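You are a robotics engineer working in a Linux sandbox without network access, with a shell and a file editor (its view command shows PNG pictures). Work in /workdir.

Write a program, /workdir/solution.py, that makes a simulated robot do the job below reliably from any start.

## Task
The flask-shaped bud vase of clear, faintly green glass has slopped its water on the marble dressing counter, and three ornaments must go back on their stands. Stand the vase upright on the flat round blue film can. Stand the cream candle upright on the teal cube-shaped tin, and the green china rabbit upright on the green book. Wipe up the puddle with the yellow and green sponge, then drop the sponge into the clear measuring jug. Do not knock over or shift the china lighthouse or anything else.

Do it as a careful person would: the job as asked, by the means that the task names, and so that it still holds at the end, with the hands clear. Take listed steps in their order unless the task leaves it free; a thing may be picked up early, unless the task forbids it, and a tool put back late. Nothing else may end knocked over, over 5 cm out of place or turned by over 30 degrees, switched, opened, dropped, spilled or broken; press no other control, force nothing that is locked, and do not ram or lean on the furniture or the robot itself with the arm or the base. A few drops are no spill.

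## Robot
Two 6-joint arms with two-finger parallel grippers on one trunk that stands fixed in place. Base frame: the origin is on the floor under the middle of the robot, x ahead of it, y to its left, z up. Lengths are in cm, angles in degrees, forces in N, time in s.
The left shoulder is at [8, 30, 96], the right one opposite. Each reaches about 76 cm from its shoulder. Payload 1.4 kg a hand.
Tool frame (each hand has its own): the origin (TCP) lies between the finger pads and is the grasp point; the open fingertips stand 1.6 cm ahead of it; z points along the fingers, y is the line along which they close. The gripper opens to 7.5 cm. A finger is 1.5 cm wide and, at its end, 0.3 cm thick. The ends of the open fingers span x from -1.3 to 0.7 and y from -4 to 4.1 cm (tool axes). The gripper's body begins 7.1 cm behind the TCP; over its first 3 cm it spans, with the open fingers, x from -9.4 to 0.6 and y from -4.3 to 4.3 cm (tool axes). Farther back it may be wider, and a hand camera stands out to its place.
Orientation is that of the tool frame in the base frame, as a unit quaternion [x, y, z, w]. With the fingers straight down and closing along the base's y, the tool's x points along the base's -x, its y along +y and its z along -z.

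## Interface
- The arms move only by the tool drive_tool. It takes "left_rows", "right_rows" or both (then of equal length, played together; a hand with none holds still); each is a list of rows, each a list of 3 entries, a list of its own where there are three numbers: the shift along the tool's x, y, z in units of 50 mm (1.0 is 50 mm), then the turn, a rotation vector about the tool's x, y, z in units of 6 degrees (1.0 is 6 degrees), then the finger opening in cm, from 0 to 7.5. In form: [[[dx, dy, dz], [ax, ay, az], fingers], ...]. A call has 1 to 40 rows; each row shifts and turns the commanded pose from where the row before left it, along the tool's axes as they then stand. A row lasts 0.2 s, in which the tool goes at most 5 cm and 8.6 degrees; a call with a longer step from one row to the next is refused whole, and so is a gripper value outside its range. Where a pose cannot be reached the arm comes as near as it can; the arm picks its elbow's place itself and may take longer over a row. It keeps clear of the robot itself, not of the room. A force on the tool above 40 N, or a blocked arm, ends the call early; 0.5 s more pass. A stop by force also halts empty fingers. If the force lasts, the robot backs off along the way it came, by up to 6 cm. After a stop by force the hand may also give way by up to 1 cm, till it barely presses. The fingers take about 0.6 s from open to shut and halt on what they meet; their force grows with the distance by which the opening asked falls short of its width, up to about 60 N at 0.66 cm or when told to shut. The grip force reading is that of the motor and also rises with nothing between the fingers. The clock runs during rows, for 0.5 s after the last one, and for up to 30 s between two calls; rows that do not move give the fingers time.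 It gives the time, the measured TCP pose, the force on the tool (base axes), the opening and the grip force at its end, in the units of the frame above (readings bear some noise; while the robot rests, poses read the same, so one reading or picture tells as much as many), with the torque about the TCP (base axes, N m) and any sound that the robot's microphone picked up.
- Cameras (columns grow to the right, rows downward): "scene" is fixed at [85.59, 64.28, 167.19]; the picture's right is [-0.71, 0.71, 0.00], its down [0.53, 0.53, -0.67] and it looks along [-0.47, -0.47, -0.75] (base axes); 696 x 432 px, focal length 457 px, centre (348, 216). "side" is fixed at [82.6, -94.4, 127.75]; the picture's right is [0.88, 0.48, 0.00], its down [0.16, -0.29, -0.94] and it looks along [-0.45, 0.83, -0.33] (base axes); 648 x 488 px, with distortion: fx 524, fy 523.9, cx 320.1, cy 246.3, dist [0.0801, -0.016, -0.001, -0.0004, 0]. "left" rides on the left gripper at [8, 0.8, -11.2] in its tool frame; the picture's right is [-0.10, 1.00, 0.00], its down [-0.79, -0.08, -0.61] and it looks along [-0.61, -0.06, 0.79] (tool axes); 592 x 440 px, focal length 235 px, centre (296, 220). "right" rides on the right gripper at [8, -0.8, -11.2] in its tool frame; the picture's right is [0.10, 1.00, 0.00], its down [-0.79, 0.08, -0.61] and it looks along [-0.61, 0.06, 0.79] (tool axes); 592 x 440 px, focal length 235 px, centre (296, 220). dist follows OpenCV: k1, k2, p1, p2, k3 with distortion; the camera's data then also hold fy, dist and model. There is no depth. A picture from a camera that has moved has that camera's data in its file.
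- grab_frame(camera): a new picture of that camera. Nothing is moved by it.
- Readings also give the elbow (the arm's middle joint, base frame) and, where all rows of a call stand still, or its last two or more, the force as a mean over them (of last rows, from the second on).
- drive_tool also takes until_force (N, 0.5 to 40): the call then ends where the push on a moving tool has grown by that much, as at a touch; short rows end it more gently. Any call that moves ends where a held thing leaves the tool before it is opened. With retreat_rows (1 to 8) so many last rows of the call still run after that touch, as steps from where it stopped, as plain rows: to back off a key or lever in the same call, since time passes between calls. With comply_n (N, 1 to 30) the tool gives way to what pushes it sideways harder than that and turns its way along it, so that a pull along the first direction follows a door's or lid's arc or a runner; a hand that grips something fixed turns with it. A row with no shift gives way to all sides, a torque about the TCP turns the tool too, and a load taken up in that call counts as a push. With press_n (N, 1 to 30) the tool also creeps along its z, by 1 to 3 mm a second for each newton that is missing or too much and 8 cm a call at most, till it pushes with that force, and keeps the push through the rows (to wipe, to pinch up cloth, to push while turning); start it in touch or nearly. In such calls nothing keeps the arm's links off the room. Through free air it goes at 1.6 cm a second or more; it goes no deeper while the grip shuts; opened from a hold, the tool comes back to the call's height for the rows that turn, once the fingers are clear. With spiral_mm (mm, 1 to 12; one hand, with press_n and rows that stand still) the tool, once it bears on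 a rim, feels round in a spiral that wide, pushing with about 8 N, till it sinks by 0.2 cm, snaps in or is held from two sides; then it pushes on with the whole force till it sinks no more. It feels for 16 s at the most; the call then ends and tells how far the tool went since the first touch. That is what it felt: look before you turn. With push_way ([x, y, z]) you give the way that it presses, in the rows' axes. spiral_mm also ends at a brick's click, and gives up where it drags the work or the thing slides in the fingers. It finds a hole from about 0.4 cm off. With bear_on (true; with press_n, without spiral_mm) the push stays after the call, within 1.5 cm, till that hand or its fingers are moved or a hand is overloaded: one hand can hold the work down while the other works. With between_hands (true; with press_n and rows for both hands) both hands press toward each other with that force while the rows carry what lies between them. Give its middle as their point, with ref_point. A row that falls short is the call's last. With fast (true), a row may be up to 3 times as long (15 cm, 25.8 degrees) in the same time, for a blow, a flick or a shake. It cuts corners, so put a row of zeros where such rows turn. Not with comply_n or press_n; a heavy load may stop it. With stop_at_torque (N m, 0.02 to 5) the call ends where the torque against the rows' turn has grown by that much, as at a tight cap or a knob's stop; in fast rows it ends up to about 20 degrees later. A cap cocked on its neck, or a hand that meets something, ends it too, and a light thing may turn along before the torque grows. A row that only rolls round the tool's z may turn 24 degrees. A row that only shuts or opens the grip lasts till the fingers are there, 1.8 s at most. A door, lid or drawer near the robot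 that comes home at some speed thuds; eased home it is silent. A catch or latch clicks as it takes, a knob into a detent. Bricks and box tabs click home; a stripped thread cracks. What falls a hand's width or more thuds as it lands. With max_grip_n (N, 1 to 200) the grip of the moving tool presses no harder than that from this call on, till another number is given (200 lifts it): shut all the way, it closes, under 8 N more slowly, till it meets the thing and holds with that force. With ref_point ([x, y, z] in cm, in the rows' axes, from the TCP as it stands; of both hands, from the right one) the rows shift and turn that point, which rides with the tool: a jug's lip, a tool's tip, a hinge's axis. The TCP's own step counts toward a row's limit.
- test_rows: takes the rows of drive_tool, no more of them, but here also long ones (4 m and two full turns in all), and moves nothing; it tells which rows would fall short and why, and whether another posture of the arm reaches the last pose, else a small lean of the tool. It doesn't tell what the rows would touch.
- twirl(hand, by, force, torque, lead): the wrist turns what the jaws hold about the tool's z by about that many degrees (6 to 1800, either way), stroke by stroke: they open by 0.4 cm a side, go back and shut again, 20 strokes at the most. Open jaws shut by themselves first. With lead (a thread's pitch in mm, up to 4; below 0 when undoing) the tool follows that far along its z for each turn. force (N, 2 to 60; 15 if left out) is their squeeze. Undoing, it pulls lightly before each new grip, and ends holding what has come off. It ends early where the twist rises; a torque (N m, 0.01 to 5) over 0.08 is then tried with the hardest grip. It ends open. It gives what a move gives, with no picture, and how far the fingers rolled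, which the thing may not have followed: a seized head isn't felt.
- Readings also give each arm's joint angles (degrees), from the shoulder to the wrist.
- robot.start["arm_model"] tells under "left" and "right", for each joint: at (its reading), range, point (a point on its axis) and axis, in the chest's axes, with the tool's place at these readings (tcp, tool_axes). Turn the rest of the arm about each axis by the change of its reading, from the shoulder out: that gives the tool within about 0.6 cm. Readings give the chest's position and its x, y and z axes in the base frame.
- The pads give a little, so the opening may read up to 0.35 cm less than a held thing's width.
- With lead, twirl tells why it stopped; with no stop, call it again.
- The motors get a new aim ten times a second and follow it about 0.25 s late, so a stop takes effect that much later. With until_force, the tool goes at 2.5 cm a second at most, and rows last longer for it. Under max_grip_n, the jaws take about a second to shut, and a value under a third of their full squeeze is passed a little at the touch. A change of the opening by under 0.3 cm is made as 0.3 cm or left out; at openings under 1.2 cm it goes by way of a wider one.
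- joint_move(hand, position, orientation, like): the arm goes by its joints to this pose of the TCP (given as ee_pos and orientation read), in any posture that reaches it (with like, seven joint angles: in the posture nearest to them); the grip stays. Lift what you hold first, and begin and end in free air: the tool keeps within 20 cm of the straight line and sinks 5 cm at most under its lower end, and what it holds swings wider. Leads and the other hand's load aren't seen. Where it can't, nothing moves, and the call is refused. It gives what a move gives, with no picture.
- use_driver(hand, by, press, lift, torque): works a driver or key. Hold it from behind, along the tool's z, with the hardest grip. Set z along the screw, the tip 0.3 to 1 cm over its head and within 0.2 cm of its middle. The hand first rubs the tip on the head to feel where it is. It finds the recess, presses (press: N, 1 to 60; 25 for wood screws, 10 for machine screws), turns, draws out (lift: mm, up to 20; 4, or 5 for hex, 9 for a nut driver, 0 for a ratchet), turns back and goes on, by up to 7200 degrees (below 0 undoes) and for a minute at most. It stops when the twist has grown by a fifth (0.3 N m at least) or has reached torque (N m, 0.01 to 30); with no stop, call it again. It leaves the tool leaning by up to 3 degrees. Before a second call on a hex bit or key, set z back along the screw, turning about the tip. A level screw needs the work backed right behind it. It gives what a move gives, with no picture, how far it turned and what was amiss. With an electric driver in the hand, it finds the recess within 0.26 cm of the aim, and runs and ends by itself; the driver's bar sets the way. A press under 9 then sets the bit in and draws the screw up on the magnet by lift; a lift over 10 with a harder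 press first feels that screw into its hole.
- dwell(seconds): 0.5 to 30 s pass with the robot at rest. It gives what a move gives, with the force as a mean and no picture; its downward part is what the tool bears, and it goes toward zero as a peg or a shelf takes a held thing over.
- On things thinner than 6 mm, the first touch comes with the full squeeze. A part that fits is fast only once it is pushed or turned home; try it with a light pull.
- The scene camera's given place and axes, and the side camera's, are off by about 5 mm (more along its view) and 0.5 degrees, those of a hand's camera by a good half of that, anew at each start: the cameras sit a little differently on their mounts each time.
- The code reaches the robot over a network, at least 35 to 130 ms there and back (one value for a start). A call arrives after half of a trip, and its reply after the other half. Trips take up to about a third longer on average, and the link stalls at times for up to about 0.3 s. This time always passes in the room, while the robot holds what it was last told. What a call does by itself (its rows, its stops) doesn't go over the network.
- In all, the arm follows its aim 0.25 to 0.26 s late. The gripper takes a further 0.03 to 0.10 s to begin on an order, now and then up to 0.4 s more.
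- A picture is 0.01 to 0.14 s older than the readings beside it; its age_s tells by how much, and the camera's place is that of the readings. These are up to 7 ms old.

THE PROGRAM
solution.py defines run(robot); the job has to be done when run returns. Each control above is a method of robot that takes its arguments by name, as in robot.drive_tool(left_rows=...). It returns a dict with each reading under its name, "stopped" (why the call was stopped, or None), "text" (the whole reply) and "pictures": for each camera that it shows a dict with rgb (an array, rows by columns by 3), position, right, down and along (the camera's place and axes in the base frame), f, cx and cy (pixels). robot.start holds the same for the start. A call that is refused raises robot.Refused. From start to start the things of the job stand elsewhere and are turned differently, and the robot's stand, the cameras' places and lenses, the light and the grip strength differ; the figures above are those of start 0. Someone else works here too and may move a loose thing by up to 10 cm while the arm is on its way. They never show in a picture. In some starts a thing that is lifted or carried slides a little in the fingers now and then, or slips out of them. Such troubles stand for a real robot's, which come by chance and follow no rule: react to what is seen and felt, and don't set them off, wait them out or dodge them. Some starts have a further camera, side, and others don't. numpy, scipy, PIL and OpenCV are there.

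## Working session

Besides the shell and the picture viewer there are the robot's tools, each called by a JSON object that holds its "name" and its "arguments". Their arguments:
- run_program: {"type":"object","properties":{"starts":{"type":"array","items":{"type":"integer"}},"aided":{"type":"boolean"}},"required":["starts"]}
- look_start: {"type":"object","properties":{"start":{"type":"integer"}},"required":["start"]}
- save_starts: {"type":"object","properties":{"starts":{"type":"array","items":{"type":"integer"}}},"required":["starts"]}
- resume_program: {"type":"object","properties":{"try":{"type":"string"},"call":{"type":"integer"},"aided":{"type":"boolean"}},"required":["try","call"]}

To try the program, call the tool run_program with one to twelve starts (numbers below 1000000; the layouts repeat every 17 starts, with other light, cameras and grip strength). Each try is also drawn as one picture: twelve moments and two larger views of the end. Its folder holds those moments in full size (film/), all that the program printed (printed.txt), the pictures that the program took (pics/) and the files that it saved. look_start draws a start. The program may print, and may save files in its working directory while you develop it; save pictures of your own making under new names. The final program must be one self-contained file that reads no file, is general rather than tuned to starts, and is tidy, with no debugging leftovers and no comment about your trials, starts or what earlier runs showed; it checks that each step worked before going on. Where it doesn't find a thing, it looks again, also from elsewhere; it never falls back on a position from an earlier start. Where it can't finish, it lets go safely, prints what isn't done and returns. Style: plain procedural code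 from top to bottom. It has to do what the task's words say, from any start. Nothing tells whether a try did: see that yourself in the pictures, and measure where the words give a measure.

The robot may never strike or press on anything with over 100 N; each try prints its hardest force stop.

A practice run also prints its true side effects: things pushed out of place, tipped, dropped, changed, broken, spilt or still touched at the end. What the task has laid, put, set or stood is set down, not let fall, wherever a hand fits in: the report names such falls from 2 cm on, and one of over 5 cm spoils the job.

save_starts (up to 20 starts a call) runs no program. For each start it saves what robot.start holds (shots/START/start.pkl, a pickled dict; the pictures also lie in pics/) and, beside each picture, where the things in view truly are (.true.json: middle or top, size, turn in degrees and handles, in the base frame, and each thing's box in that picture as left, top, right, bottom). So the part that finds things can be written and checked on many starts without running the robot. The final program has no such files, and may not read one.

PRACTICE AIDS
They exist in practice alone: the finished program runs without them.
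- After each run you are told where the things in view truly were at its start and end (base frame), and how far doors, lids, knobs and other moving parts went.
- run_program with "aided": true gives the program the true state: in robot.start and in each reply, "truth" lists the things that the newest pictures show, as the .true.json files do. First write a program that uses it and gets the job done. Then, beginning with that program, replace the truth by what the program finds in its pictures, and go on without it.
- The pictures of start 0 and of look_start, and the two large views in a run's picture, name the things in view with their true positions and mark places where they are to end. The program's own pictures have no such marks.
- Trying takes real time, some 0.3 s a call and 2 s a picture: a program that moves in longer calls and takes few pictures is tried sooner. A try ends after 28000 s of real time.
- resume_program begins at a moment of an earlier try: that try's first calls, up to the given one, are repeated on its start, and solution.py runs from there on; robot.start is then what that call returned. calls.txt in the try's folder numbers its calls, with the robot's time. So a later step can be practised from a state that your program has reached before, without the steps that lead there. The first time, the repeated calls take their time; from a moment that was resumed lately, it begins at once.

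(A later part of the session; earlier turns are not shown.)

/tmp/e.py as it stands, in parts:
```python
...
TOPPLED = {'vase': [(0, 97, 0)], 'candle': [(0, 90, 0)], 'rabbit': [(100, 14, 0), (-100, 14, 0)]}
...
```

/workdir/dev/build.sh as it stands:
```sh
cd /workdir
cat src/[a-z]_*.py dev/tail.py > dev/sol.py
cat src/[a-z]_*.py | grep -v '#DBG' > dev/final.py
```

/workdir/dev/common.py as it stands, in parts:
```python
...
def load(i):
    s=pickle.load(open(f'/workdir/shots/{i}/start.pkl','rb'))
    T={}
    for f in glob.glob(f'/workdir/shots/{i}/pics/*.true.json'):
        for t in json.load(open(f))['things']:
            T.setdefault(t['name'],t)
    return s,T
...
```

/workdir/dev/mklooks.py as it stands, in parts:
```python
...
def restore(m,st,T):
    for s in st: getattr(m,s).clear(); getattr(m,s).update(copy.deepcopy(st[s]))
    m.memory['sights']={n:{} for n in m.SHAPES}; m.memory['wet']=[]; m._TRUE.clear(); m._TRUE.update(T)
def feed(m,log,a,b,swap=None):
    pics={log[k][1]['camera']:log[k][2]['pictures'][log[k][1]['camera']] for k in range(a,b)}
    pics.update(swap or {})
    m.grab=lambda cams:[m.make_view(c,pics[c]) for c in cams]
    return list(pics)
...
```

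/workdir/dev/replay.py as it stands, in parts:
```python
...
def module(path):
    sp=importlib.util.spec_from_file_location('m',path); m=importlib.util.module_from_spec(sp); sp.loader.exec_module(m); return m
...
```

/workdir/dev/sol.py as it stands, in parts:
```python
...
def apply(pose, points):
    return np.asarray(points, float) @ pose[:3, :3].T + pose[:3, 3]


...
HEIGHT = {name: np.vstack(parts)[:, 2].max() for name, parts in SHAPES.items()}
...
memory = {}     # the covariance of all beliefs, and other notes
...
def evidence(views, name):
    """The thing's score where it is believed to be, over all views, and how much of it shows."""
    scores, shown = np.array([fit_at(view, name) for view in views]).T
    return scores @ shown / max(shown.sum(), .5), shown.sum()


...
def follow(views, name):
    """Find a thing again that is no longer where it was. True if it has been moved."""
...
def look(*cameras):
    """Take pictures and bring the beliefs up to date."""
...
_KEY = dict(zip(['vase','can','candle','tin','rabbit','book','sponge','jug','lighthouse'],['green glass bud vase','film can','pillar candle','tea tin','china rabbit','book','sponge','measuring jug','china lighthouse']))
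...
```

```bash
cd /workdir/dev; PYTHONPATH=. python3 /tmp/e.py; sh build.sh; cat > t_lie.py <<'E'
"""t_lie.py: scores of upright and lying hypotheses wherever follow() searches for an ornament"""
from mklooks import *
import glob
def test(run):
    m=module('/workdir/dev/sol.py'); m.note=lambda *a:None; m.report=lambda v:None
    log=pickle.load(open(f'/workdir/runs/{run}/log.pkl','rb')); out=[]; near=m.search_near; n=0
    def spy(name,views,turn=(0,0,0)):
        res=near(name,views,turn)
        if name in m.TOPPLED and not any(turn):
            L=max((near(name,views,t) for t in m.TOPPLED[name]),key=lambda f:f[1]); t=m._TRUE.get(m._KEY[name],{})
            err=lambda p: np.linalg.norm(m.apply(p,m.UP*m.HEIGHT[name]/2)-t.get('centre',np.zeros(3)))
            out.append((run,b-1,name,''.join(v['camera'][:2] for v in views),t.get('tilt'),m.evidence(views,name)[0],res[1],err(res[0]),L[1],err(L[0]),name in m.memory['lost'],L[0][:3,2].round(2)))
        return res
    m.search_near=spy
    for a,b,st,T in pickle.load(open(f'looks/{run}.pkl','rb')):
        if b-a<2 or len(out)>14: continue
        restore(m,st,T); m.look(*feed(m,log,a,b))
    return out
if __name__=='__main__':
    runs=sys.argv[1:] or [f[6:-4] for f in sorted(glob.glob('looks/*.pkl'))]
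    with Pool(2) as p:
        for R in p.imap(test,runs):
            for r in R: print('%s %d %s %s tilt %s was %.2f | up %.2f err %.1f | lying %.2f err %.1f lost %s %s'%r,flush=True)
E
sleep 500; cat /tmp/mklooks.out
```

```text
[6]    puddle [45.8  8.5 81. ] core 0.55 area 47.6875
[6]   look lerisc  book:1.0 can:0.9 tin:0.8 spon:1.0 rabb:0.5 vase:0.9 cand:0.6 ligh:0.5 jug:0.8 | [0.7 0.3 0.5] [-0.8 -1.  -2.8]
[6] PLAN vase left cost 0.8 heading -30 tilt 49 
[6]    way left [52.9  4.9 96.5] worst 0.0
[9]   look lesc  book:0.9 can:0.8 tin:0.7 spon:1.0 rabb:0.6 vase:0.8 cand:0.8 ligh:0.7 jug:0.8 | [0.1 0.1 0.1] [-1.2  0.7 -2.8]
[11]   look le  book:1.0 tin:0.7 vase:0.7 cand:0.5 ligh:0.6 | [0.1 0.  0.1] [-1.   1.2 -2.9]
[13]   look le  book:0.9 tin:0.6 vase:0.8 ligh:0.7 | [ 0.2 -0.1  0.1] [-1.   0.8 -2.7]
[16]   look le  tin:0.6 vase:0.8 ligh:0.7 | [ 0.3 -0.   0.1] [-1.   1.  -2.7]
[16]    before grip [60.06  1.08 89.83] w 7.5 g 0.0 F [-0.1, -0.2, 0.9] 
[17]    gripped [60.04  1.12 89.78] w 3.4 g 21.0 F [-1.2, -0.3, 2.0] 
[19]    lifted [59.76  1.36 92.33] w 3.4 g 21.3 F [-0.6, -0.3, -4.4] true [59.6, 1.1, 89.9] tilt 2 foot [83.3, 96.6]
[21]   look lesc  book:0.9 can:0.9 tin:0.8 spon:1.0 vase:0.7[0.2,0.3,0.1] ligh:0.7 jug:0.8 | [ 0.4 -0.   0.1] [-1.2  1.  -2.6] lean 2
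[21]    way left [59.1 15.6 95.1] worst 0.6
[22]    over [59.33 15.25 95.41] w 3.4 g 20.8 F [3.9, -2.3, -1.8] true [59.4, 14.8, 93.2] tilt 2 foot [86.6, 99.9]
[24]   look lesc  book:0.9 can:1.0 tin:0.8 spon:1.0 rabb:0.6 vase:0.7[,0.2,0.,-0.1] ligh:0.7 jug:0.8 | [ 0.3 -0.1  0.1] [-1.2  0.8 -3. ] lean 1
[27]    over [59.08 15.73 93.09] w 3.38 g 20.7 F [0.7, -1.1, -0.2] true [59.1, 15.5, 91.0] tilt 1 foot [84.4, 97.5]
[29]   look lesc  book:0.9 can:0.8 tin:0.8 spon:1.0 rabb:0.5 vase:0.7[,0.6,-0.3,-0.2] ligh:0.6 jug:0.8 | [ 0.3 -0.1  0.2] [-0.9  0.8 -3. ] lean 1
[30]    lower 0.49 [59.23 15.63 92.1 ] w 3.38 g 20.9 F [0.0, -0.8, 0.5] true [59.2, 15.5, 90.0] tilt 1 foot [83.4, 96.6]
[31]    lower -0.01 [59.38 15.62 91.59] w 3.4 g 21.5 F [1.3, -1.3, -0.4] true [59.3, 15.4, 89.5] tilt 1 foot [82.9, 96.1]
[32]    lower -0.03 [59.68 15.58 91.56] w 3.4 g 21.1 F [-1.5, 0.1, 2.0] true [59.6, 15.4, 89.5] tilt 1 foot [82.9, 96.1]
[33]    eased [59.7  15.57 91.6 ] w 3.4 g 21.4 F [-2.9, 0.1, -1.4] true [59.7, 15.4, 89.5] tilt 1 foot [82.9, 96.2]
[37]    follow can was 0.52/1.76 new 0.48 [ 0.2 -0.2  0. ]
[37]    follow candle was 0.52/0.53 new 0.28 [1.  1.3 0. ]
[37]   look lesc  book:0.9 can:0.9 tin:0.7 spon:1.0 rabb:0.6 vase:0.8 cand:0.5 ligh:0.7 jug:0.8 | [ 0.2 -0.1  0.2] [-1.   0.8 -3.1]
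[38]    way left [ 25.9  31.9 105.7] worst 0.5
[41]    follow rabbit was 0.41/1.76 new 0.33 [-0.3  0.3  0.1]
[41]   look lesc  book:1.0 can:0.8 tin:0.7 spon:1.0 rabb:0.4 vase:0.9 cand:0.6 ligh:0.6 jug:0.8 | [0.2 0.3 0.3] [-0.3  0.4 -2.8]
[41] PLAN candle right cost 0.4 heading 10 tilt 42 
[41]    way right [37.  -6.9 94.9] worst 0.0
[44]    follow candle was 0.47/2.00 new 0.45 [0.6 1.3 0. ]
[44]    follow jug was 0.54/1.42 new 0.52 [0.  0.3 0. ]
[44]   look risc  book:1.0 can:0.9 tin:0.8 spon:0.8 rabb:0.5 vase:1.0 cand:0.5 ligh:0.8 jug:0.5 | [-0.5  1.1 -1.5] [-0.9 -4.7  3.8]
[46]   look ri  can:1.0 tin:0.9 spon:0.8 rabb:0.4 cand:0.6 ligh:0.7 jug:0.1 | [-0.4  1.1 -1.5] [-0.9 -5.   3.8]
[48]   look ri  can:1.0 tin:0.8 rabb:0.6 cand:0.8 jug:0.3 | [-0.3  1.1 -1.5] [-0.6 -5.3  3.7]
[50]   look ri  can:1.0 tin:0.9 cand:0.8 | [-0.4  1.2 -1.6] [-0.2 -5.   3.7]
[50]    before grip [43.8  -5.81 87.27] w 7.5 g 0.1 F [-4.7, -1.5, 1.6] 
[51]    gripped [44.01 -5.68 87.38] w 5.12 g 20.8 F [-2.1, -1.7, 1.0] 
[53]    lifted [43.88 -5.67 90.82] w 5.12 g 20.8 F [5.4, 4.2, -2.0] true [44.0, -5.5, 89.4] tilt 0 foot [84.4, 94.4]
[55]   look risc  book:1.0[,0.2,-1.,-0.,] can:0.9 tin:0.8 spon:1.0 rabb:0.6 vase:0.9 cand:0.8[,0.,-0.3,-0.1] ligh:0.8 jug:0.7 | [-0.4  0.9 -1.5] [-0.3 -4.8  3.4] lean 3
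[55]    way right [ 59.4 -21.   99. ] worst 2.6
[57]    over [ 59.33 -21.    98.72] w 5.12 g 20.1 F [-8.7, -1.6, -4.2] true [59.1, -21.4, 97.4] tilt 5 foot [92.1, 102.7]
[59]   look risc  can:0.8 tin:0.7 spon:1.0 rabb:0.5 vase:0.8 cand:0.8[,0.3,-0.4,-0.,] ligh:0.7 jug:0.7 | [-0.3  0.1 -1. ] [ 1.4 -4.9  2.4] lean 4
[61]    over [ 59.45 -20.86  96.52] w 5.1 g 26.8 F [5.5, 1.7, -2.2] true [59.2, -20.6, 95.5] tilt 1 foot [90.4, 100.6]
[63]   look risc  can:0.8 tin:0.6 spon:1.0 rabb:0.6 vase:0.8 cand:0.8[,0.3,-0.3,-0.,] ligh:0.7 jug:0.7 | [-0.5 -0.1 -1.1] [ 1.5 -4.8  2.4] lean 1
[64]    lower 0.43 [ 59.54 -20.9   95.7 ] w 5.1 g 26.9 F [2.2, -0.4, -2.3] true [59.1, -20.5, 94.6] tilt 1 foot [89.5, 99.6]
[65]    lower 0.01 [ 59.58 -20.86  95.29] w 5.1 g 26.1 F [8.1, 1.6, 0.3] true [59.2, -20.5, 94.1] tilt 1 foot [89.1, 99.2]
[66]    lower -0.11 [ 59.87 -20.82  95.16] w 5.1 g 26.5 F [8.0, 1.1, 2.0] true [59.5, -20.4, 94.1] tilt 1 foot [89.0, 99.1]
[67]    eased [ 59.88 -20.82  95.19] w 5.1 g 26.1 F [5.5, 1.5, -0.3] true [59.5, -20.4, 94.1] tilt 1 foot [89.0, 99.1]
[71]    follow tin was 0.52/1.31 new 0.52 [ 0.3  0.1 -0. ]
[71]   look risc  book:0.9[,0.2,-1.,-0.,] can:0.8 tin:0.7 spon:1.0 rabb:0.6 vase:0.9 cand:0.7 ligh:0.8 jug:0.7 | [-0.8 -0.1 -1.2] [ 1.4 -5.   2.2]
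[71]    way right [ 26.3 -32.1 107.4] worst 0.5
[74]    follow candle was 0.48/2.00 new 0.45 [0.3 0.3 0. ]
[74]   look risc  book:1.0[-0.,-1.,-0.1] can:0.8 tin:0.7 spon:0.9 rabb:0.5 vase:0.9 cand:0.5 ligh:0.7 jug:0.7 | [-0.2 -0.9 -1.6] [ 2.6 -4.1  1.6]
[74] PLAN rabbit right cost 4.9 heading -58 tilt 42 
[74]    way right [ 43.3 -15.4  92.5] worst 0.0
[77]   look risc  book:0.9[-0.1,-1.,-0.1] can:0.8 tin:0.8 spon:1.0 rabb:0.6 vase:0.8 cand:0.6 ligh:0.6 jug:0.7 | [ 0.3  0.4 -0.9] [-4.2 -2.5  5.7]
[80]   look ri  book:0.7[-0.,-1.,-0.1] tin:0.8 rabb:0.7 ligh:0.6 | [ 0.4  0.4 -0.9] [-4.2 -2.6  6. ]
[83]   look ri  book:0.6[-0.,-1.,-0.1] tin:0.6 rabb:0.6 ligh:0.9 | [ 0.1  0.3 -0.8] [-4.1 -3.1  6. ]
[85]   look ri  book:0.4[-0.,-1.,-0.1] tin:0.4 rabb:0.6 | [-0.1  0.3 -0.8] [-3.5 -2.9  5.8]
[87]    before grip [ 47.68 -22.41  83.33] w 7.5 g 0.0 F [-5.4, -2.9, 0.9] 
[88]    gripped [ 47.65 -22.39  83.45] w 4.79 g 20.1 F [-2.4, -0.9, 0.5] 
[89]    lifted [ 47.29 -22.5   85.78] w 4.79 g 21.2 F [0.2, 0.1, -2.5] true [47.3, -22.4, 88.3] tilt 2 foot [83.1, 93.5]
[91]   look risc  book:0.9[-0.2,-1.,-0.1] can:0.8 tin:0.7 spon:1.0 rabb:0.6[,0.9,-1.6,-0.5] vase:0.8 cand:0.7 ligh:0.6 jug:0.7 | [-0.1  0.2 -0.7] [-3.2 -2.2  5.3] lean 7
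[91]    way right [ 45.8 -50.9  89.8] worst 0.6
[92]    over [ 45.63 -50.65  90.18] w 4.79 g 20.7 F [1.6, 0.4, -0.1] true [45.1, -51.0, 93.8] tilt 8 foot [88.2, 99.4]
[94]   look risc  book:1.0 can:0.7 tin:0.7 spon:1.0 rabb:0.4[,0.6,-2.4,-0.4] vase:0.8 cand:0.6 ligh:0.8 jug:0.7 | [-1.2 -1.2 -0.6] [-1.4 -4.6  4.9] lean 2
[95]    over [ 45.98 -50.94  88.23] w 4.79 g 20.7 F [0.5, -0.2, 1.2] true [46.1, -50.2, 90.9] tilt 7 foot [85.4, 96.4]
[97]    follow book was 0.09/1.55 new 0.41 [-4.6  4.   0. ]
[97]   look risc  book:0.5[-4.7,3.1,-0.,] can:0.7 tin:0.7 spon:1.0 rabb:-0.0[,0.9,-2.3,-0.6] vase:0.8 cand:0.6 ligh:0.8 jug:0.7 | [-1.2 -1.3 -0.6] [-1.3 -4.7  4.9] lean 1
[97]    way right [ 40.9 -46.4  90. ] worst 1.7
[99]    over [ 40.95 -46.32  89.99] w 4.79 g 20.8 F [1.6, -0.4, -3.2] true [41.3, -45.5, 92.6] tilt 6 foot [87.2, 98.1]
[101]   look risc  book:0.9 can:0.7 tin:0.7 spon:1.0 rabb:0.4[,0.7,-2.4,-0.4] vase:0.8 cand:0.6 ligh:0.8 jug:0.7 | [-1.1 -1.1 -0.6] [-1.  -4.5  5.2] lean 0
[101]    way right [ 45.5 -50.3  89.8] worst 0.9
[102]    over [ 45.05 -50.13  90.27] w 4.79 g 21.3 F [-4.7, 1.0, -1.6] true [45.2, -49.3, 93.0] tilt 7 foot [87.5, 98.5]
[104]    follow book was 0.61/1.69 new 0.49 [ 0.  -0.7 -0. ]
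[104]   look risc  book:0.6 can:0.8 tin:0.7 spon:1.0 rabb:0.3[,0.9,-3.1,-0.3] vase:0.8 cand:0.6 ligh:0.8 jug:0.7 | [-1.2 -1.3 -0.6] [-0.9 -5.   5.4] lean 1
[105]    over [ 45.51 -50.01  88.2 ] w 4.79 g 26.7 F [-1.2, -0.6, -0.2] true [45.8, -49.2, 90.8] tilt 6 foot [85.4, 96.2]
[107]    follow book was 0.11/1.57 new 0.47 [-4.   4.7 -0. ]
[107]   look risc  book:0.5[-4.2,3.9,-0.,] can:0.8 tin:0.7 spon:1.0 rabb:0.0[,0.8,-2.6,-0.5] vase:0.8 cand:0.6 ligh:0.8 jug:0.7 | [-1.3 -1.3 -0.5] [-0.9 -5.   5.3] lean 0
[107]    way right [ 41.4 -45.6  89.9] worst 1.3
[108]    over [ 41.85 -45.66  89.26] w 4.79 g 26.4 F [3.6, -0.7, -2.2] true [42.2, -44.7, 91.8] tilt 6 foot [86.4, 97.2]
[110]   look risc  book:1.0 can:0.8 tin:0.7 spon:1.0 rabb:0.3[,0.6,-2.5,-0.5] vase:0.8 cand:0.6 ligh:0.8 jug:0.7 | [-1.2 -1.2 -0.5] [-0.9 -4.5  5.4] lean 2
[110]    way right [ 45.4 -50.4  89.8] worst 1.0
[111]    over [ 44.83 -50.09  90.17] w 4.79 g 26.6 F [-4.0, 1.2, -1.1] true [45.0, -49.1, 92.9] tilt 8 foot [87.4, 98.5]
[113]    follow book was 0.52/1.72 new 0.61 [-3.7  4.9 -0. ]
[113]   look risc  book:0.5 can:0.8 tin:0.7 spon:1.0 rabb:0.3[,0.8,-3.,-0.2] vase:0.8 cand:0.6 ligh:0.8 jug:0.7 | [-1.2 -1.3 -0.6] [-1.1 -5.2  5.5] lean 1
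[114]    over [ 45.36 -50.09  88.  ] w 4.79 g 26.1 F [-2.3, 0.0, 0.0] true [45.6, -49.2, 90.6] tilt 8 foot [85.1, 96.1]
[116]    follow book was 0.11/1.55 new 0.50 [-3.4  4.7 -0. ]
[116]   look risc  book:0.5[-3.7,3.9,-0.,] can:0.8 tin:0.7 spon:1.0 rabb:-0.0[,0.8,-2.6,-0.5] vase:0.8 cand:0.6 ligh:0.8 jug:0.7 | [-1.3 -1.3 -0.5] [-1.2 -5.1  5.4] lean 1
[116]    way right [ 55.6 -35.7  87.4] worst 0.8
[117]    over [ 55.48 -35.68  87.03] w 4.79 g 26.7 F [-4.7, -0.8, 0.2] true [54.6, -34.3, 90.2] tilt 10 foot [84.5, 95.8]
[119]   look risc  can:0.8 tin:0.8 spon:1.0 rabb:0.4[,2.,-1.1,-0.5] vase:0.8 cand:0.8 ligh:0.8 jug:0.7 | [-1.1 -0.5 -1. ] [-0.2 -4.4  2.6] lean 3
[120]    over [ 55.86 -35.54  85.33] w 4.79 g 26.7 F [-0.5, 0.1, 0.4] true [55.2, -34.7, 88.1] tilt 8 foot [82.6, 93.6]
[122]   look risc  can:0.8 tin:0.8 spon:1.0 rabb:0.4[,1.9,-1.2,-0.4] vase:0.8 cand:0.4 ligh:0.8 jug:0.7 | [-1.  -0.6 -1.1] [-0.7 -4.4  2.1] lean 1
[123]    lower 0.96 [ 56.24 -35.57  84.71] w 4.79 g 26.5 F [0.2, 0.4, 2.7] true [55.7, -34.7, 87.5] tilt 8 foot [81.9, 93.0]
[124]    lower 0.03 [ 56.27 -35.6   83.79] w 4.79 g 26.5 F [0.6, -0.2, 0.8] true [55.8, -34.7, 86.5] tilt 8 foot [80.9, 92.1]
[125]    lower -0.17 [ 56.5  -35.62  83.57] w 4.79 g 26.4 F [0.8, 0.1, 3.2] true [56.0, -34.7, 86.3] tilt 8 foot [80.8, 91.9]
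[126]    lower -0.29 [ 56.82 -35.63  83.44] w 4.79 g 26.2 F [-0.6, -0.3, 3.9] true [56.4, -34.8, 86.3] tilt 7 foot [80.8, 91.8]
[127]    eased [ 56.83 -35.63  83.44] w 4.77 g 25.3 F [-0.8, 0.2, 1.3] true [56.4, -34.8, 86.3] tilt 7 foot [80.8, 91.8]
[131]   look risc  can:0.8 tin:0.7 spon:1.0 rabb:0.7[,0.8,-0.5,0.,] vase:0.8 cand:0.7 ligh:0.8 jug:0.7 | [-1.  -0.7 -1.3] [ 0.  -5.2  2.9]
[132]    way right [ 26.6 -32.6 107.6] worst 0.5
[135]    follow book was 0.36/1.84 new 0.82 [ 3.7 -5.3  0. ]
[135]    follow rabbit was 0.37/1.13 new 0.37 [0.2 0.3 0. ]
[135]    follow candle was 0.53/2.00 new 0.49 [0. 0. 0.]
[135]   look risc  book:0.9[-0.3,-0.9,-0.1] can:0.8 tin:0.7 spon:0.9 rabb:0.4 vase:0.9 cand:0.5 ligh:0.8 jug:0.6 | [ 0.1 -0.8 -1.5] [ 2.6 -4.2  2. ]
[135] PLAN rabbit right cost 2.7 heading -46 tilt 28 
[135]    way right [ 52.9 -31.2  94.3] worst 0.0
[138]   look risc  book:1.0 can:0.8 tin:0.8 spon:1.0 rabb:0.6[,0.6,-0.8,0.,] vase:0.8 cand:0.9 ligh:0.8 jug:0.7 | [-0.5 -0.3 -0.9] [-1.8 -4.5  4.1]
[140]   look ri  book:1.0 tin:1.0 rabb:0.7[,0.7,-0.9,-0.,] cand:0.6 | [-0.3 -0.4 -0.8] [-2.3 -4.5  4.2]
[142]   look ri  book:1.0 tin:0.9 rabb:0.7 | [-0.4 -0.4 -0.9] [-2.6 -4.2  4.2]
[144]   look ri  book:1.0 rabb:0.7[,0.6,-0.7,-0.1] | [-0.4 -0.3 -1. ] [-2.7 -4.1  4.1]
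[144]    before grip [ 56.72 -35.21  83.92] w 7.48 g 0.0 F [-3.9, 1.0, 1.5] 
[145]    gripped [ 56.95 -35.28  84.04] w 4.94 g 21.2 F [-4.7, 0.3, 0.5] 
[147]    lifted [ 56.9  -35.23  87.16] w 4.94 g 21.2 F [0.1, -0.4, -2.9] true [56.8, -35.0, 89.1] tilt 1 foot [84.0, 94.2]
[149]   look risc  book:1.0 can:0.8 tin:0.7 spon:1.0 rabb:0.6[,1.,-1.2,-0.6] vase:0.8 cand:0.9 ligh:0.8 jug:0.7 | [-0.1 -0.4 -1. ] [-2.3 -4.   4. ] lean 5
[149]    way right [ 45.7 -50.9  90.6] worst 0.6
[150]    over [ 45.79 -50.73  91.25] w 4.94 g 21.3 F [-8.4, 4.9, -2.8] true [45.7, -51.1, 93.8] tilt 5 foot [88.4, 99.2]
[152]   look risc  book:1.0 can:0.8 tin:0.7 spon:1.0 rabb:0.5[,0.8,-1.5,-0.5] vase:0.8 cand:0.6 ligh:0.8 jug:0.7 | [-0.9 -1.1 -0.8] [-0.3 -5.4  3.1] lean 1
[154]    over [ 46.16 -50.97  88.3 ] w 4.94 g 21.1 F [1.9, -0.1, -0.1] true [46.0, -50.5, 90.6] tilt 5 foot [85.2, 95.9]
[156]    follow candle was 0.62/1.00 new 0.60 [ 0.  -0.3  0. ]
[156]   look risc  book:0.8 can:0.8 tin:0.7 spon:1.0 rabb:0.3[,0.9,-1.4,-0.5] vase:0.8 cand:0.6 ligh:0.8 jug:0.7 | [-1.  -1.3 -0.7] [ 0.1 -5.7  3.1] lean 2
[157]    lower 0.40 [ 46.17 -51.25  87.2 ] w 4.94 g 21.2 F [0.1, -0.4, 1.3] true [46.1, -50.5, 89.4] tilt 5 foot [84.1, 94.8]
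[158]    lower -0.20 [ 46.18 -51.21  86.61] w 4.94 g 21.2 F [-0.7, -0.1, 0.1] true [46.1, -50.5, 88.8] tilt 5 foot [83.5, 94.2]
[159]    lower -0.34 [ 46.26 -51.29  86.46] w 4.94 g 21.3 F [0.4, -1.2, 2.1] true [46.2, -50.7, 88.7] tilt 3 foot [83.5, 93.9]
[160]    eased [ 46.27 -51.29  86.47] w 4.94 g 21.9 F [-1.2, -0.1, 0.8] true [46.2, -50.7, 88.7] tilt 3 foot [83.5, 93.9]
[164]    follow candle was 0.60/1.00 new 0.59 [ 0.  -0.3  0. ]
[164]   look risc  book:0.9 can:0.8 tin:0.7 spon:1.0 rabb:0.7 vase:0.8 cand:0.6 ligh:0.8 jug:0.7 | [-1.  -1.2 -0.7] [-0.2 -5.1  3.8]
[165]    way right [ 26.8 -33.  107. ] worst 0.5
[168]    follow candle was 0.53/2.00 new 0.51 [0.3 0.3 0. ]
[168]   look risc  book:0.9 can:0.8 tin:0.7 spon:0.9 rabb:0.7 vase:0.9 cand:0.5 ligh:0.8 jug:0.6 | [ 0.  -0.8 -1.6] [ 2.7 -4.2  2.1]
[168]    way left [ 32.9  23.5 107.7] worst 0.4
[169]    way right [ 32.5 -23.9 109.5] worst 0.4
[173]    follow candle was 0.58/2.98 new 0.55 [0. 0. 0.]
[173]   look lerisc  book:0.9 can:0.9 tin:0.9 spon:1.0 rabb:0.8 vase:0.9 cand:0.6 ligh:0.6 jug:0.8 | [0.3 0.5 0.2] [-0.6 -0.2 -2.8]
[173]    puddle [45.7  8.5 81. ] core 0.56 area 47.375
[173]    way left [ 25.9  32.5 105.7] worst 0.5
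[174]    way right [ 25.8 -31.9 107.6] worst 0.5
[175] PLAN sponge left cost 7.5 heading 41 tilt 0 
[175]    way left [44.6 31.6 91.5] worst 0.3
[178]    follow candle was 0.61/1.00 new 0.61 [ 0.  -0.3  0. ]
[178]   look lesc  book:0.9 can:0.8 tin:0.7 spon:1.0 rabb:0.6 vase:1.0 cand:0.6 ligh:0.8 jug:0.8 | [-0.1  0.1  1. ] [ 1.3 -1.  -2.5]
[181]   look le  can:1.0 spon:1.0 | [-0.1  0.1  1. ] [ 1.5 -1.1 -2.6]
[184]   look le  can:0.9 spon:1.0 | [-0.1 -0.   0.9] [ 1.4 -1.2 -2.6]
[186]   look le  can:0.8 spon:1.0 | [-0.2 -0.2  0.8] [ 1.1 -1.3 -2.5]
[186]    before grip [44.51 31.3  83.78] w 7.5 g 0.0 F [-0.3, -0.4, 1.2] 
[187]    gripped [44.48 31.27 83.73] w 3.97 g 6.3 F [-1.7, -1.0, 1.6] 
[188]    lifted [44.2  31.28 86.11] w 3.38 g 5.8 F [0.1, -0.3, -1.3] true [44.7, 31.9, 84.6] tilt None foot 86.6
[190]    follow candle was 0.61/1.00 new 0.60 [ 0.  -0.3  0. ]
[190]   look lesc  book:0.9 can:0.9 tin:0.7 spon:0.9[-0.,-0.1,-0.8] rabb:0.6 vase:0.8 cand:0.6 ligh:0.8 jug:0.7 | [-0.2 -0.2  0.8] [ 0.9 -1.2 -2.5] lean 6
[190]    wipe cost 1.4 [45.7  9.4 81. ] [4.2 4.4 0. ] 3
[190]    way left [43.4  3.6 88. ] worst 1.8
[194]    follow candle was 0.59/1.00 new 0.58 [ 0.  -0.3  0. ]
[194]   look lesc  book:0.9 can:0.9 tin:0.7 spon:0.9[-0.2,-0.2,-1.1] rabb:0.6 vase:0.8 cand:0.6 ligh:0.8 jug:0.8 | [-0.4  0.1  1. ] [ 2.8 -1.7 -2.4] lean 3
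[194]    wipe cost 1.0 [45.7  9.4 81. ] [4.2 4.4 0. ] 3
< truncated lines 155-2716 >
...h:0.9[,1.3,-0.9,0.,] | [-0.9 -0.9 -0.3] [ 0.1 -3.3  0.8]
[23]   look ri  can:0.9[,1.2,-0.6,-0.,] vase:0.9[,1.1,-1.,-0.,] ligh:1.0[,1.3,-0.9,0.,] | [-0.9 -0.9 -0.3] [-0.2 -3.3  0.9]
[23]    before grip [ 55.35 -13.87  89.49] w 7.5 g 0.1 F [1.9, 0.3, 0.7] 
[24]    gripped [ 55.2  -13.91  89.32] w 3.63 g 21.9 F [-1.0, 0.8, 0.3] 
[26]    lifted [ 55.   -13.98  92.71] w 3.63 g 22.0 F [6.0, 3.1, -3.7] true [54.1, -12.9, 90.9] tilt 1 foot [84.3, 97.5]
[28]   look risc  book:1.0[,1.1,-1.2,-0.1] can:0.9[,1.2,-0.8,-0.,] tin:0.8[,1.1,-1.,,0.,] spon:1.0[,1.3,-0.6,-0.1] rabb:0.7[,0.9,-0.9,0.,] vase:0.9[,1.2,-1.,-0.2] ligh:0.6[,1.3,-0.9,0.,] jug:0.7[,1.4,-1.1,-0.1] | [-0.7 -0.9 -0.3] [ 0.1 -3.4  0.9] lean 1
[28]    slid 0.2
[28]    way right [54.6  9.  95.3] worst 1.7
[30]    over [54.82  8.91 95.81] w 3.59 g 21.4 F [-0.4, 0.2, 0.3] true [53.8, 10.2, 93.9] tilt 2 foot [87.3, 100.6]
[32]    unchanged candle 0.52/1.00
[32]    unchanged lighthouse 0.33/1.05
[32]   look risc  book:1.0[,1.1,-1.1,-0.1] can:1.0[,1.3,-0.8,-0.,] tin:0.8[,1.1,-1.,,0.,] spon:0.6[,1.4,-0.6,-0.1] rabb:0.7[,0.9,-0.9,0.,] vase:0.8[,1.3,-1.2,-0.1] cand:0.5[,1.2,-0.8,-0.,] ligh:0.3[,1.3,-0.9,0.,] jug:0.7[,1.4,-1.1,-0.1] | [-0.5 -0.6 -0.5] [-0.6 -3.3  1.1] lean 1
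[33]    over [54.71  9.09 93.05] w 3.59 g 20.9 F [1.3, 0.7, 0.7] true [54.1, 10.1, 91.0] tilt 2 foot [84.3, 97.7]
[35]    unchanged candle 0.46/1.00
[35]    unchanged lighthouse 0.30/1.17
[35]   look risc  book:1.0[,1.1,-1.1,-0.1] can:0.9[,1.1,-0.8,-0.,] tin:0.8[,1.,-1.,0.] spon:0.6[,1.3,-0.6,-0.1] rabb:0.8[,0.9,-0.9,0.,] vase:0.9[,1.4,-1.,-0.2] cand:0.5[,1.1,-0.9,-0.,] ligh:0.3[,1.3,-0.9,0.,] jug:0.7[,1.4,-1.1,-0.1] | [-0.5 -0.7 -0.3] [-1.3 -3.5  0.7] lean 1
[36]    lower 0.28 [54.93  9.02 91.76] w 3.59 g 21.4 F [-0.5, -0.1, 0.5] true [54.1, 10.1, 89.9] tilt 2 foot [83.2, 96.6]
[37]    lower -0.10 [55.    9.08 91.37] w 3.59 g 21.6 F [1.3, 1.8, 1.3] true [54.1, 10.2, 89.5] tilt 2 foot [82.9, 96.2]
[38]    lower -0.15 [55.15  9.24 91.32] w 3.59 g 21.9 F [1.2, 1.3, 1.5] true [54.3, 10.3, 89.5] tilt 1 foot [82.9, 96.1]
[39]    eased [55.14  9.26 91.33] w 3.59 g 21.6 F [-2.4, -2.2, -0.1] true [54.3, 10.3, 89.5] tilt 1 foot [82.9, 96.1]
[43]    unchanged lighthouse 0.39/2.00
[43]   look risc  book:1.0[,1.1,-1.1,-0.1] can:0.9[,1.2,-0.8,-0.,] tin:0.8[,1.,-0.9,0.,] spon:0.9[,1.4,-0.7,-0.1] rabb:0.7[,0.9,-0.9,0.,] vase:0.9[,1.2,-0.9,0.,] cand:0.6[,1.2,-0.8,-0.,] ligh:0.4[,1.3,-0.9,0.,] jug:0.7[,1.4,-1.1,-0.1] | [-0.4 -0.7 -0.3] [-1.  -3.6  0.9]
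[43]    way right [ 26.4 -32.6 106.4] worst 0.5
[46]   look risc  book:1.0[,0.9,-1.1,-0.1] can:0.9[,1.2,-0.8,-0.,] tin:0.9[,1.,-0.9,0.,] spon:0.8[,1.3,-0.7,-0.1] rabb:0.7[,0.8,-0.9,0.,] vase:0.7[,1.2,-0.9,0.,] cand:0.8[,1.1,-0.7,-0.,] ligh:0.5[,1.3,-0.9,0.,] jug:0.8[,1.4,-1.1,-0.1] | [-0.7 -1.  -0.4] [ 0.8 -3.2  1.1]
[46] PLAN candle right cost 0.0 heading 0 tilt 28 
[46]    way right [ 36.6 -10.5  96.5] worst 0.0
[49]   look risc  book:1.0[,0.9,-1.,-0.1] can:0.9[,1.2,-0.8,-0.,] tin:0.9[,1.,-0.9,0.,] spon:0.9[,1.4,-0.8,-0.1] rabb:0.8[,0.8,-0.9,0.,] vase:0.8[,1.1,-0.9,0.,] cand:0.7[,1.1,-0.7,-0.,] ligh:0.5[,1.3,-0.9,0.,] jug:0.8[,1.4,-1.1,-0.1] | [-0.9 -0.1 -0.2] [-1.3 -2.2  2. ]
[52]   look ri  can:1.0[,1.3,-0.7,-0.,] tin:0.9[,1.,-1.,0.] spon:0.9[,1.4,-0.8,-0.1] rabb:0.8[,0.8,-0.9,0.,] vase:0.4[,1.2,-0.9,0.,] cand:0.8[,1.1,-0.8,-0.,] ligh:0.7[,1.3,-0.9,0.,] | [-0.7 -0.1 -0.2] [-1.4 -2.4  1.9]
[55]   look ri  can:1.0[,1.3,-0.7,-0.,] tin:0.9[,1.,-0.9,0.,] rabb:0.8[,0.8,-0.8,0.,] vase:0.7[,1.2,-0.9,0.,] cand:0.8[,1.1,-0.8,-0.,] ligh:0.8[,1.3,-0.9,0.,] | [-0.8 -0.2 -0.1] [-1.3 -2.7  1.9]
[58]   look ri  can:1.0[,1.4,-0.7,-0.,] tin:0.9[,1.,-1.,0.] vase:0.8[,1.2,-0.9,0.,] cand:0.9[,1.1,-0.8,-0.,] | [-0.8 -0.2 -0.1] [-1.3 -2.8  1.8]
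[58]    before grip [ 41.68 -10.48  87.18] w 7.47 g 0.1 F [-0.9, 1.0, 0.7] 
[59]    gripped [ 41.72 -10.5   87.11] w 5.08 g 21.3 F [0.8, 0.9, 0.5] 
[60]    lifted [ 41.05 -10.94  89.39] w 5.08 g 21.0 F [0.0, -0.7, -4.1] true [40.2, -10.1, 88.2] tilt 2 foot [83.1, 93.4]
[62]    unchanged lighthouse 0.33/1.00
[62]   look risc  book:1.0[,1.,-1.1,-0.1] can:0.9[,1.2,-0.8,0.,] tin:0.9[,1.,-1.,0.] spon:1.0[,1.3,-0.7,-0.1] rabb:0.8[,0.8,-0.9,0.,] vase:0.9[,1.1,-1.,,0.,] cand:0.7[,1.2,-0.8,-0.3] ligh:0.3[,1.3,-0.9,0.,] jug:0.7[,1.4,-1.1,-0.1] | [-0.7 -0.3  0. ] [-1.3 -2.9  1.7] lean 2
[62]    slid 0.3
[62]    way right [ 53.5 -31.6  99.3] worst 1.3
[63]    over [ 53.23 -31.42  99.61] w 5.08 g 21.3 F [5.2, 0.4, 1.6] true [52.7, -31.2, 98.8] tilt 1 foot [93.8, 103.8]
[65]   look risc  book:1.0[,1.,-1.,-0.1] can:0.9[,1.2,-0.8,0.,] tin:0.9[,1.,-0.9,0.,] spon:1.0[,1.3,-0.7,-0.1] cand:0.9[,1.,-0.8,-0.,] ligh:0.6[,1.3,-0.9,0.,] jug:0.8[,1.4,-1.1,-0.1] | [-0.9 -0.9 -0.1] [ 0.1 -3.   1. ] lean 1
[67]    over [ 53.65 -31.45  96.7 ] w 5.08 g 21.4 F [-0.4, -1.3, -0.7] true [52.9, -30.7, 95.7] tilt 1 foot [90.7, 100.8]
[69]   look risc  book:1.0[,1.,-1.,-0.1] can:0.9[,1.2,-0.8,0.,] tin:0.9[,1.,-0.9,0.,] spon:1.0[,1.3,-0.7,-0.1] cand:0.9[,1.,-0.9,0.,] ligh:0.6[,1.3,-0.9,0.,] jug:0.8[,1.4,-1.1,-0.1] | [-0.9 -1.  -0.1] [ 0.1 -3.   1. ] lean 0
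[70]    lower 0.44 [ 53.65 -31.5   95.5 ] w 5.08 g 21.0 F [2.2, -0.1, 0.1] true [52.9, -30.6, 94.5] tilt 1 foot [89.4, 99.5]
[71]    lower 0.04 [ 53.69 -31.5   95.1 ] w 5.08 g 21.0 F [1.8, -0.5, 2.2] true [52.9, -30.6, 94.1] tilt 1 foot [89.0, 99.1]
[72]    lower 0.02 [ 54.27 -31.52  95.07] w 5.08 g 21.2 F [2.9, -0.3, 4.2] true [53.6, -30.6, 94.1] tilt 1 foot [89.0, 99.2]
[73]    eased [ 54.27 -31.51  95.09] w 5.08 g 21.2 F [0.1, 0.2, -0.3] true [53.6, -30.6, 94.1] tilt 1 foot [89.0, 99.2]
[77]   look risc  book:1.0[,1.,-1.,-0.1] can:0.9[,1.2,-0.8,0.,] tin:0.9[,1.,-0.9,0.,] spon:1.0[,1.3,-0.6,-0.1] cand:0.9[,1.,-0.9,0.,] ligh:0.6[,1.3,-0.9,0.,] jug:0.8[,1.4,-1.1,-0.1] | [-0.8 -1.  -0.2] [ 0.  -3.5  1.4]
[78]    way right [ 26.9 -32.9 106.5] worst 0.5
[81]    follow candle was 0.54/2.00 new 0.49 [0. 0. 0.]
[81]   look risc  book:1.0[,1.,-1.,-0.1] can:0.9[,1.2,-0.8,0.,] tin:0.8[,1.,-0.9,0.,] spon:0.9[,1.3,-0.7,-0.1] rabb:0.7[,0.9,-0.9,0.,] vase:0.7[,1.1,-0.9,0.,] cand:0.5[,1.,-0.9,0.,] ligh:0.5[,1.3,-0.9,0.,] jug:0.8[,1.4,-1.1,-0.1] | [-0.8 -1.  -0.5] [ 0.7 -3.1  1.2]
[81] PLAN rabbit right cost 2.7 heading -42 tilt 35 
[81]    way right [ 35.8 -22.8  93.8] worst 0.0
[85]   look risc  book:1.0[,0.9,-1.,-0.1] can:0.9[,1.2,-0.8,0.,] tin:0.8[,0.9,-0.9,0.,] spon:1.0[,1.3,-0.6,-0.1] rabb:0.8[,0.8,-0.9,0.,] cand:0.7[,0.9,-0.9,0.1] ligh:0.4[,1.3,-0.9,0.,] jug:0.8[,1.4,-1.1,-0.1] | [-0.8  0.3 -0. ] [-2.3 -1.3  2.6]
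[88]   look ri  book:0.6[,0.9,-1.,-0.1] tin:1.0[,0.9,-1.,,0.,] rabb:0.8[,0.7,-0.9,0.,] cand:0.7[,1.,-0.7,0.1] | [-0.9  0.1  0.1] [-2.4 -1.4  2.9]
[90]   look ri  tin:1.0[,0.9,-1.,,0.,] rabb:0.7[,0.8,-0.7,0.,] cand:0.7[,1.,-0.8,0.1] | [-0.9  0.2 -0. ] [-2.2 -1.7  2.8]
[94]   look ri  tin:0.8[,0.9,-1.,,0.,] rabb:0.7[,0.8,-0.6,0.,] | [-1.   0.2 -0.1] [-2.2 -1.9  2.9]
[94]    before grip [ 40.8  -27.36  83.99] w 7.5 g 0.1 F [-2.9, -1.5, 0.5] 
[95]    gripped [ 40.81 -27.3   84.04] w 4.92 g 21.1 F [-1.2, -2.2, 0.8] 
[96]    lifted [ 40.3  -27.42  86.81] w 4.92 g 21.6 F [1.7, -0.5, -3.9] true [39.7, -26.9, 88.7] tilt 2 foot [83.6, 93.8]
[98]    unchanged candle 0.54/1.01
[98]    unchanged lighthouse 0.34/1.00
[98]   look risc  book:0.9[,0.9,-1.,-0.1] can:0.9[,1.1,-0.8,0.,] tin:0.7[,0.9,-0.9,0.,] spon:1.0[,1.3,-0.6,-0.1] rabb:0.7[,1.,-0.7,-0.3] cand:0.5[,0.9,-0.8,0.1] ligh:0.3[,1.3,-0.9,0.,] jug:0.8[,1.4,-1.1,-0.1] | [-0.9  0.1 -0. ] [-2.  -2.2  3. ] lean 2
[98]    slid 0.4
[98]    way right [ 48.7 -50.2  90.8] worst 0.6
[99]    over [ 48.76 -49.55  91.24] w 4.92 g 21.7 F [-6.6, 2.8, -2.3] true [48.2, -49.5, 93.5] tilt 1 foot [88.4, 98.5]
[101]    unchanged candle 0.54/1.00
[101]    unchanged lighthouse 0.34/1.00
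[101]   look risc  book:1.0[,0.9,-1.,-0.1] can:0.9[,1.1,-0.8,0.,] tin:0.8[,0.9,-0.9,0.,] spon:1.0[,1.3,-0.6,-0.1] rabb:0.7[,1.1,-1.2,-0.8] cand:0.5[,0.9,-0.8,0.1] ligh:0.3[,1.3,-0.9,0.,] jug:0.8[,1.4,-1.1,-0.1] | [-1.2 -0.5  0.2] [-1.1 -2.8  2.2] lean 1
[102]    over [ 48.44 -50.09  89.21] w 4.92 g 21.9 F [0.9, 0.7, 1.0] true [47.9, -49.2, 91.4] tilt 1 foot [86.3, 96.5]
[104]    unchanged candle 0.56/1.00
[104]    unchanged lighthouse 0.31/1.00
[104]   look risc  book:1.0[,0.9,-1.,-0.1] can:0.9[,1.1,-0.8,0.,] tin:0.8[,0.9,-0.9,0.,] spon:1.0[,1.3,-0.6,-0.1] rabb:0.6[,0.9,-1.1,-0.9] cand:0.6[,0.9,-0.8,0.1] ligh:0.3[,1.3,-0.9,0.,] jug:0.8[,1.4,-1.1,-0.1] | [-1.3 -0.5  0.2] [-1.1 -2.7  2. ] lean 0
[105]    lower 0.85 [ 48.53 -50.1   88.03] w 4.92 g 21.8 F [2.2, -0.6, 0.3] true [47.9, -49.3, 90.2] tilt 1 foot [85.1, 95.2]
[106]    lower -0.15 [ 48.58 -50.27  87.03] w 4.92 g 21.9 F [0.9, 0.3, 1.1] true [48.0, -49.4, 89.2] tilt 1 foot [84.1, 94.3]
[107]    lower -0.73 [ 48.51 -50.24  86.45] w 4.92 g 21.9 F [0.2, 0.5, 1.1] true [47.9, -49.4, 88.6] tilt 1 foot [83.5, 93.7]
[108]    eased [ 48.49 -50.21  86.45] w 4.92 g 22.2 F [-3.1, 2.0, -0.4] true [47.9, -49.4, 88.6] tilt 1 foot [83.5, 93.7]
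[112]    unchanged lighthouse 0.34/1.00
[112]   look risc  book:1.0[,1.,-1.,-0.1] can:0.9[,1.1,-0.8,0.,] tin:0.8[,0.9,-0.9,0.,] spon:1.0[,1.3,-0.6,-0.1] rabb:0.7[,0.6,-0.9,-0.,] cand:0.7[,0.9,-0.9,0.1] ligh:0.3[,1.3,-0.9,0.,] jug:0.8[,1.4,-1.1,-0.1] | [-1.5 -0.6  0.3] [-1.1 -2.8  2. ]
[113]    way right [ 27.5 -32.3 106.3] worst 0.5
[116]    unchanged candle 0.59/2.00
[116]   look risc  book:1.0[,0.9,-1.,-0.1] can:0.9[,1.2,-0.8,0.,] tin:0.8[,0.9,-0.9,0.,] spon:0.8[,1.3,-0.6,-0.1] rabb:0.7[,0.7,-1.1,-0.,] vase:0.7[,1.1,-0.9,0.,] cand:0.6[,0.9,-0.8,0.1] ligh:0.5[,1.3,-0.9,0.,] jug:0.8[,1.4,-1.1,-0.1] | [-0.9 -1.  -0.5] [ 0.6 -2.9  1.5]
[116]    way left [ 28.3  22.5 110.5] worst 0.8
[117]    way right [ 28.  -23.9 111.9] worst 0.8
[121]   look lerisc  book:1.0[,0.8,-1.,-0.1] can:0.9[,1.2,-0.8,0.,] tin:0.9[,1.,-0.9,0.,] spon:0.9[,1.2,-0.6,-0.1] rabb:0.8[,0.7,-1.2,-0.,] vase:0.9[,1.2,-0.8,0.,] cand:0.7[,0.9,-0.9,0.1] ligh:0.5[,1.3,-0.9,0.,] jug:0.7[,1.4,-1.1,-0.1] | [-0.6 -0.4  0.8] [-0.4 -1.5 -0.3]
[121]    puddle [41.5  8.  81. ] core 0.70 area 47.5
[121]    way left [ 26.8  31.5 105.5] worst 0.5
[122]    way right [ 26.6 -32.3 106.6] worst 0.5
[123] PLAN sponge left cost 2.5 heading 65 tilt 0 
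[123]    way left [42.6 23.3 91.5] worst 0.0
[126]    unchanged candle 0.58/1.00
[126]    unchanged lighthouse 0.33/1.00
[126]   look lesc  book:1.0[,0.9,-1.,-0.1] can:0.9[,1.1,-0.8,0.,] tin:0.7[,0.9,-0.9,0.,] spon:1.0[,1.1,-0.9,-0.1] cand:0.6[,0.9,-0.8,0.1] ligh:0.3[,1.3,-0.9,0.,] jug:0.8[,1.4,-1.1,-0.1] | [-0.1 -1.1  0.8] [ 2.1  0.1 -0.6]
[129]   look le  can:0.8[,1.1,-0.7,0.,] spon:1.0[,0.9,-1.,-0.1] | [ 0.  -1.2  0.8] [ 2.5 -0.2 -0.7]
[131]   look le  can:0.7[,1.,-0.7,0.,] spon:1.0[,0.9,-1.,-0.1] | [ 0.2 -1.2  0.7] [ 2.4 -0.6 -0.6]
[133]   look le  spon:1.0[,0.9,-0.9,-0.1] | [ 0.2 -1.3  0.6] [ 2.1 -1.  -0.5]
[133]    before grip [42.39 22.83 83.66] w 7.5 g 0.0 F [0.3, -0.8, 2.2] 
[134]    gripped [42.31 22.81 83.58] w 4.26 g 6.5 F [1.6, -0.4, 2.0] 
[135]    lifted [41.99 22.9  85.97] w 3.96 g 5.8 F [3.6, -2.0, -1.5] true [41.2, 24.4, 84.6] tilt None foot 86.5
[137]    unchanged candle 0.62/1.00
[137]    unchanged lighthouse 0.33/1.00
[137]   look lesc  book:1.0[,0.9,-1.,-0.1] can:0.9[,1.1,-0.7,0.,] tin:0.8[,0.9,-0.9,0.,] spon:0.8[,1.1,-0.8,-0.6] cand:0.6[,0.9,-0.8,0.1] ligh:0.3[,1.3,-0.9,0.,] jug:0.7[,1.4,-1.1,-0.1] | [ 0.1 -1.5  0.5] [ 1.8 -0.7 -0.2] lean 5
[137]    slid 1.0
[137]    wipe cost 3.5 [42.1  8.6 81. ] [4.1 4.4 0. ] 3
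[137]    way left [39.8  3.6 87.6] worst 0.6
[140]    unchanged candle 0.59/1.00
[140]    unchanged lighthouse 0.41/1.21
[140]   look lesc  book:1.0[,0.9,-1.,-0.1] can:0.9[,1.2,-0.8,0.,] tin:0.8[,0.9,-0.9,0.,] spon:0.9[,1.1,-0.9,-0.6] vase:0.6[,1.1,-0.9,0.,] cand:0.6[,0.9,-0.8,0.1] ligh:0.4[,1.3,-0.9,0.,] jug:0.8[,1.4,-1.1,-0.1] | [ 0.2 -1.5  0.6] [ 1.3 -2.3 -0. ] lean 4
[140]    wipe cost 3.5 [42.1  8.6 81. ] [4.1 4.4 0. ] 3
[142]    lower 0.72 [39.97  3.28 85.83] w 3.68 g 6.8 F [0.1, -0.4, 2.2] true [38.8, 4.5, 84.2] tilt None foot 86.5
[143]    lower 0.06 [39.99  3.25 85.17] w 3.68 g 7.0 F [2.8, -0.6, 2.3] true [38.8, 4.5, 83.5] tilt None foot 85.8
[144]    lower -0.35 [40.07  3.17 84.76] w 3.68 g 6.5 F [3.2, -0.8, 2.4] true [38.8, 4.4, 83.2] tilt None foot 85.4
[145]    lower -0.65 [40.05  3.07 84.47] w 3.68 g 6.7 F [0.7, -0.4, 3.1] true [38.9, 4.3, 83.0] tilt None foot 85.1
[146]    wiped [44.42 11.44 83.76] w 3.7 g 8.4 F [5.9, -6.1, 5.5] true [43.2, 12.2, 82.8] tilt None foot 84.9
[147]    wiped [40.71  6.84 83.17] w 3.73 g 9.3 F [-2.4, 8.0, 8.4] true [39.9, 8.8, 82.6] tilt None foot 84.3
[149]    way left [39.8 25.5 88.8] worst 0.8
[150]    way right [ 27.9  -6.1 111.7] worst 0.2
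[152]   look ri  can:1.0[,1.2,-0.8,0.,] tin:0.8[,0.9,-1.,,0.,] spon:0.9[,1.1,-0.7,0.,] vase:1.0[,1.,-0.8,0.,] cand:1.0[,0.9,-0.8,0.1] ligh:0.7[,1.3,-0.9,0.,] jug:0.7[,1.4,-1.1,-0.1] | [-0.3  0.3 -0.1] [-0.3 -3.1  1.5]
[152]    way right [ 26.2 -31.6 106.2] worst 0.5
[155]    unchanged candle 0.58/1.00
[155]    unchanged lighthouse 0.35/1.00
[155]   look lesc  book:1.0[,0.9,-1.,-0.1] can:0.9[,1.2,-0.8,0.,] tin:0.7[,0.9,-0.9,0.,] spon:0.9[,1.2,-1.,-0.3] cand:0.6[,0.9,-0.8,0.1] ligh:0.3[,1.3,-0.9,0.,] jug:0.8[,1.4,-1.1,-0.1] | [ 0.6 -1.6  0.3] [ 0.5 -2.   0. ] lean 5
[155]    water left 0.125 seen 1.00
[155]    drop [20. 80.] price 11.0 girth 3.4
[155]    way left [ 42.8  45.5 103.5] worst 2.3
[158]    unchanged candle 0.57/1.00
[158]    unchanged lighthouse 0.33/1.00
[158]   look lesc  book:1.0[,0.9,-1.,-0.1] can:0.9[,1.1,-0.8,0.,] tin:0.7[,0.9,-0.9,0.,] spon:0.9[,1.3,-0.7,-0.2] cand:0.6[,0.9,-0.8,0.1] ligh:0.3[,1.3,-0.9,0.,] jug:0.8[,1.4,-1.1,-0.1] | [-0.1 -1.2  0.7] [-0.1  1.5 -0. ] lean 82
[161]    unchanged candle 0.60/1.00
[161]    unchanged lighthouse 0.35/1.00
[161]   look lesc  book:1.0[,0.9,-1.,-0.1] can:0.9[,1.1,-0.8,0.,] tin:0.7[,0.9,-0.9,0.,] spon:0.8[,1.3,-0.7,-0.1] cand:0.6[,0.9,-0.8,0.1] ligh:0.4[,1.3,-0.9,0.,] jug:0.8[,1.1,-1.1,-0.1] | [-0.2 -1.2  0.6] [-0.4  3.3 -0.1] lean 85
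[164]    unchanged candle 0.55/1.00
[164]    unchanged lighthouse 0.35/1.00
[164]   look lesc  book:1.0[,0.9,-1.,-0.1] can:0.9[,1.1,-0.8,0.,] tin:0.7[,0.9,-0.9,0.,] spon:0.3[,1.2,-0.7,-0.1] cand:0.5[,0.9,-0.8,0.1] ligh:0.4[,1.3,-0.9,0.,] jug:0.9[,1.1,-0.5,-0.1] | [-0.2 -1.2  0.7] [-0.8  3.8 -0. ] lean 84
[164]    dropping [-0.1  0.2 -0. ] [42.71 46.08 98.69] w 3.68 g 7.1 F [-0.2, 0.2, 3.6] true [43.4, 47.5, 99.0] tilt None foot 104.0
[166]    way left [ 26.3  30.8 105.4] worst 0.5
[169]    unchanged lighthouse 0.41/1.66
[169]   look lesc  book:1.0[,1.,-1.,-0.1] can:0.9[,1.1,-0.8,0.,] tin:0.8[,0.9,-0.9,0.,] cand:0.8[,0.9,-0.8,0.1] ligh:0.4[,1.3,-0.9,0.,] jug:0.7[,1.1,-0.5,-0.1] NO-sponge | [-0.9 -0.2  0.8] [-0.2 -1.  -0.5]
[169]    in jug 0.61/2.00
[172]   look lerisc  book:1.0[,0.9,-1.,-0.1] can:0.9[,1.1,-0.8,0.,] tin:0.8[,1.,-0.9,0.,] rabb:0.6[,0.7,-1.3,-0.,] vase:0.7[,1.,-0.9,0.,] cand:0.7[,0.9,-0.9,0.1] ligh:0.5[,1.3,-0.9,0.,] jug:0.8[,1.1,-0.5,-0.1] NO-sponge | [-0.9 -0.1  0.8] [-0.2 -1.  -0.5]
All done.

016_start310019 41
```

```bash
cd /workdir/dev; sleep 420; ls looks | wc -l; pgrep -f mklooks | wc -l
```

```text
29
0
```

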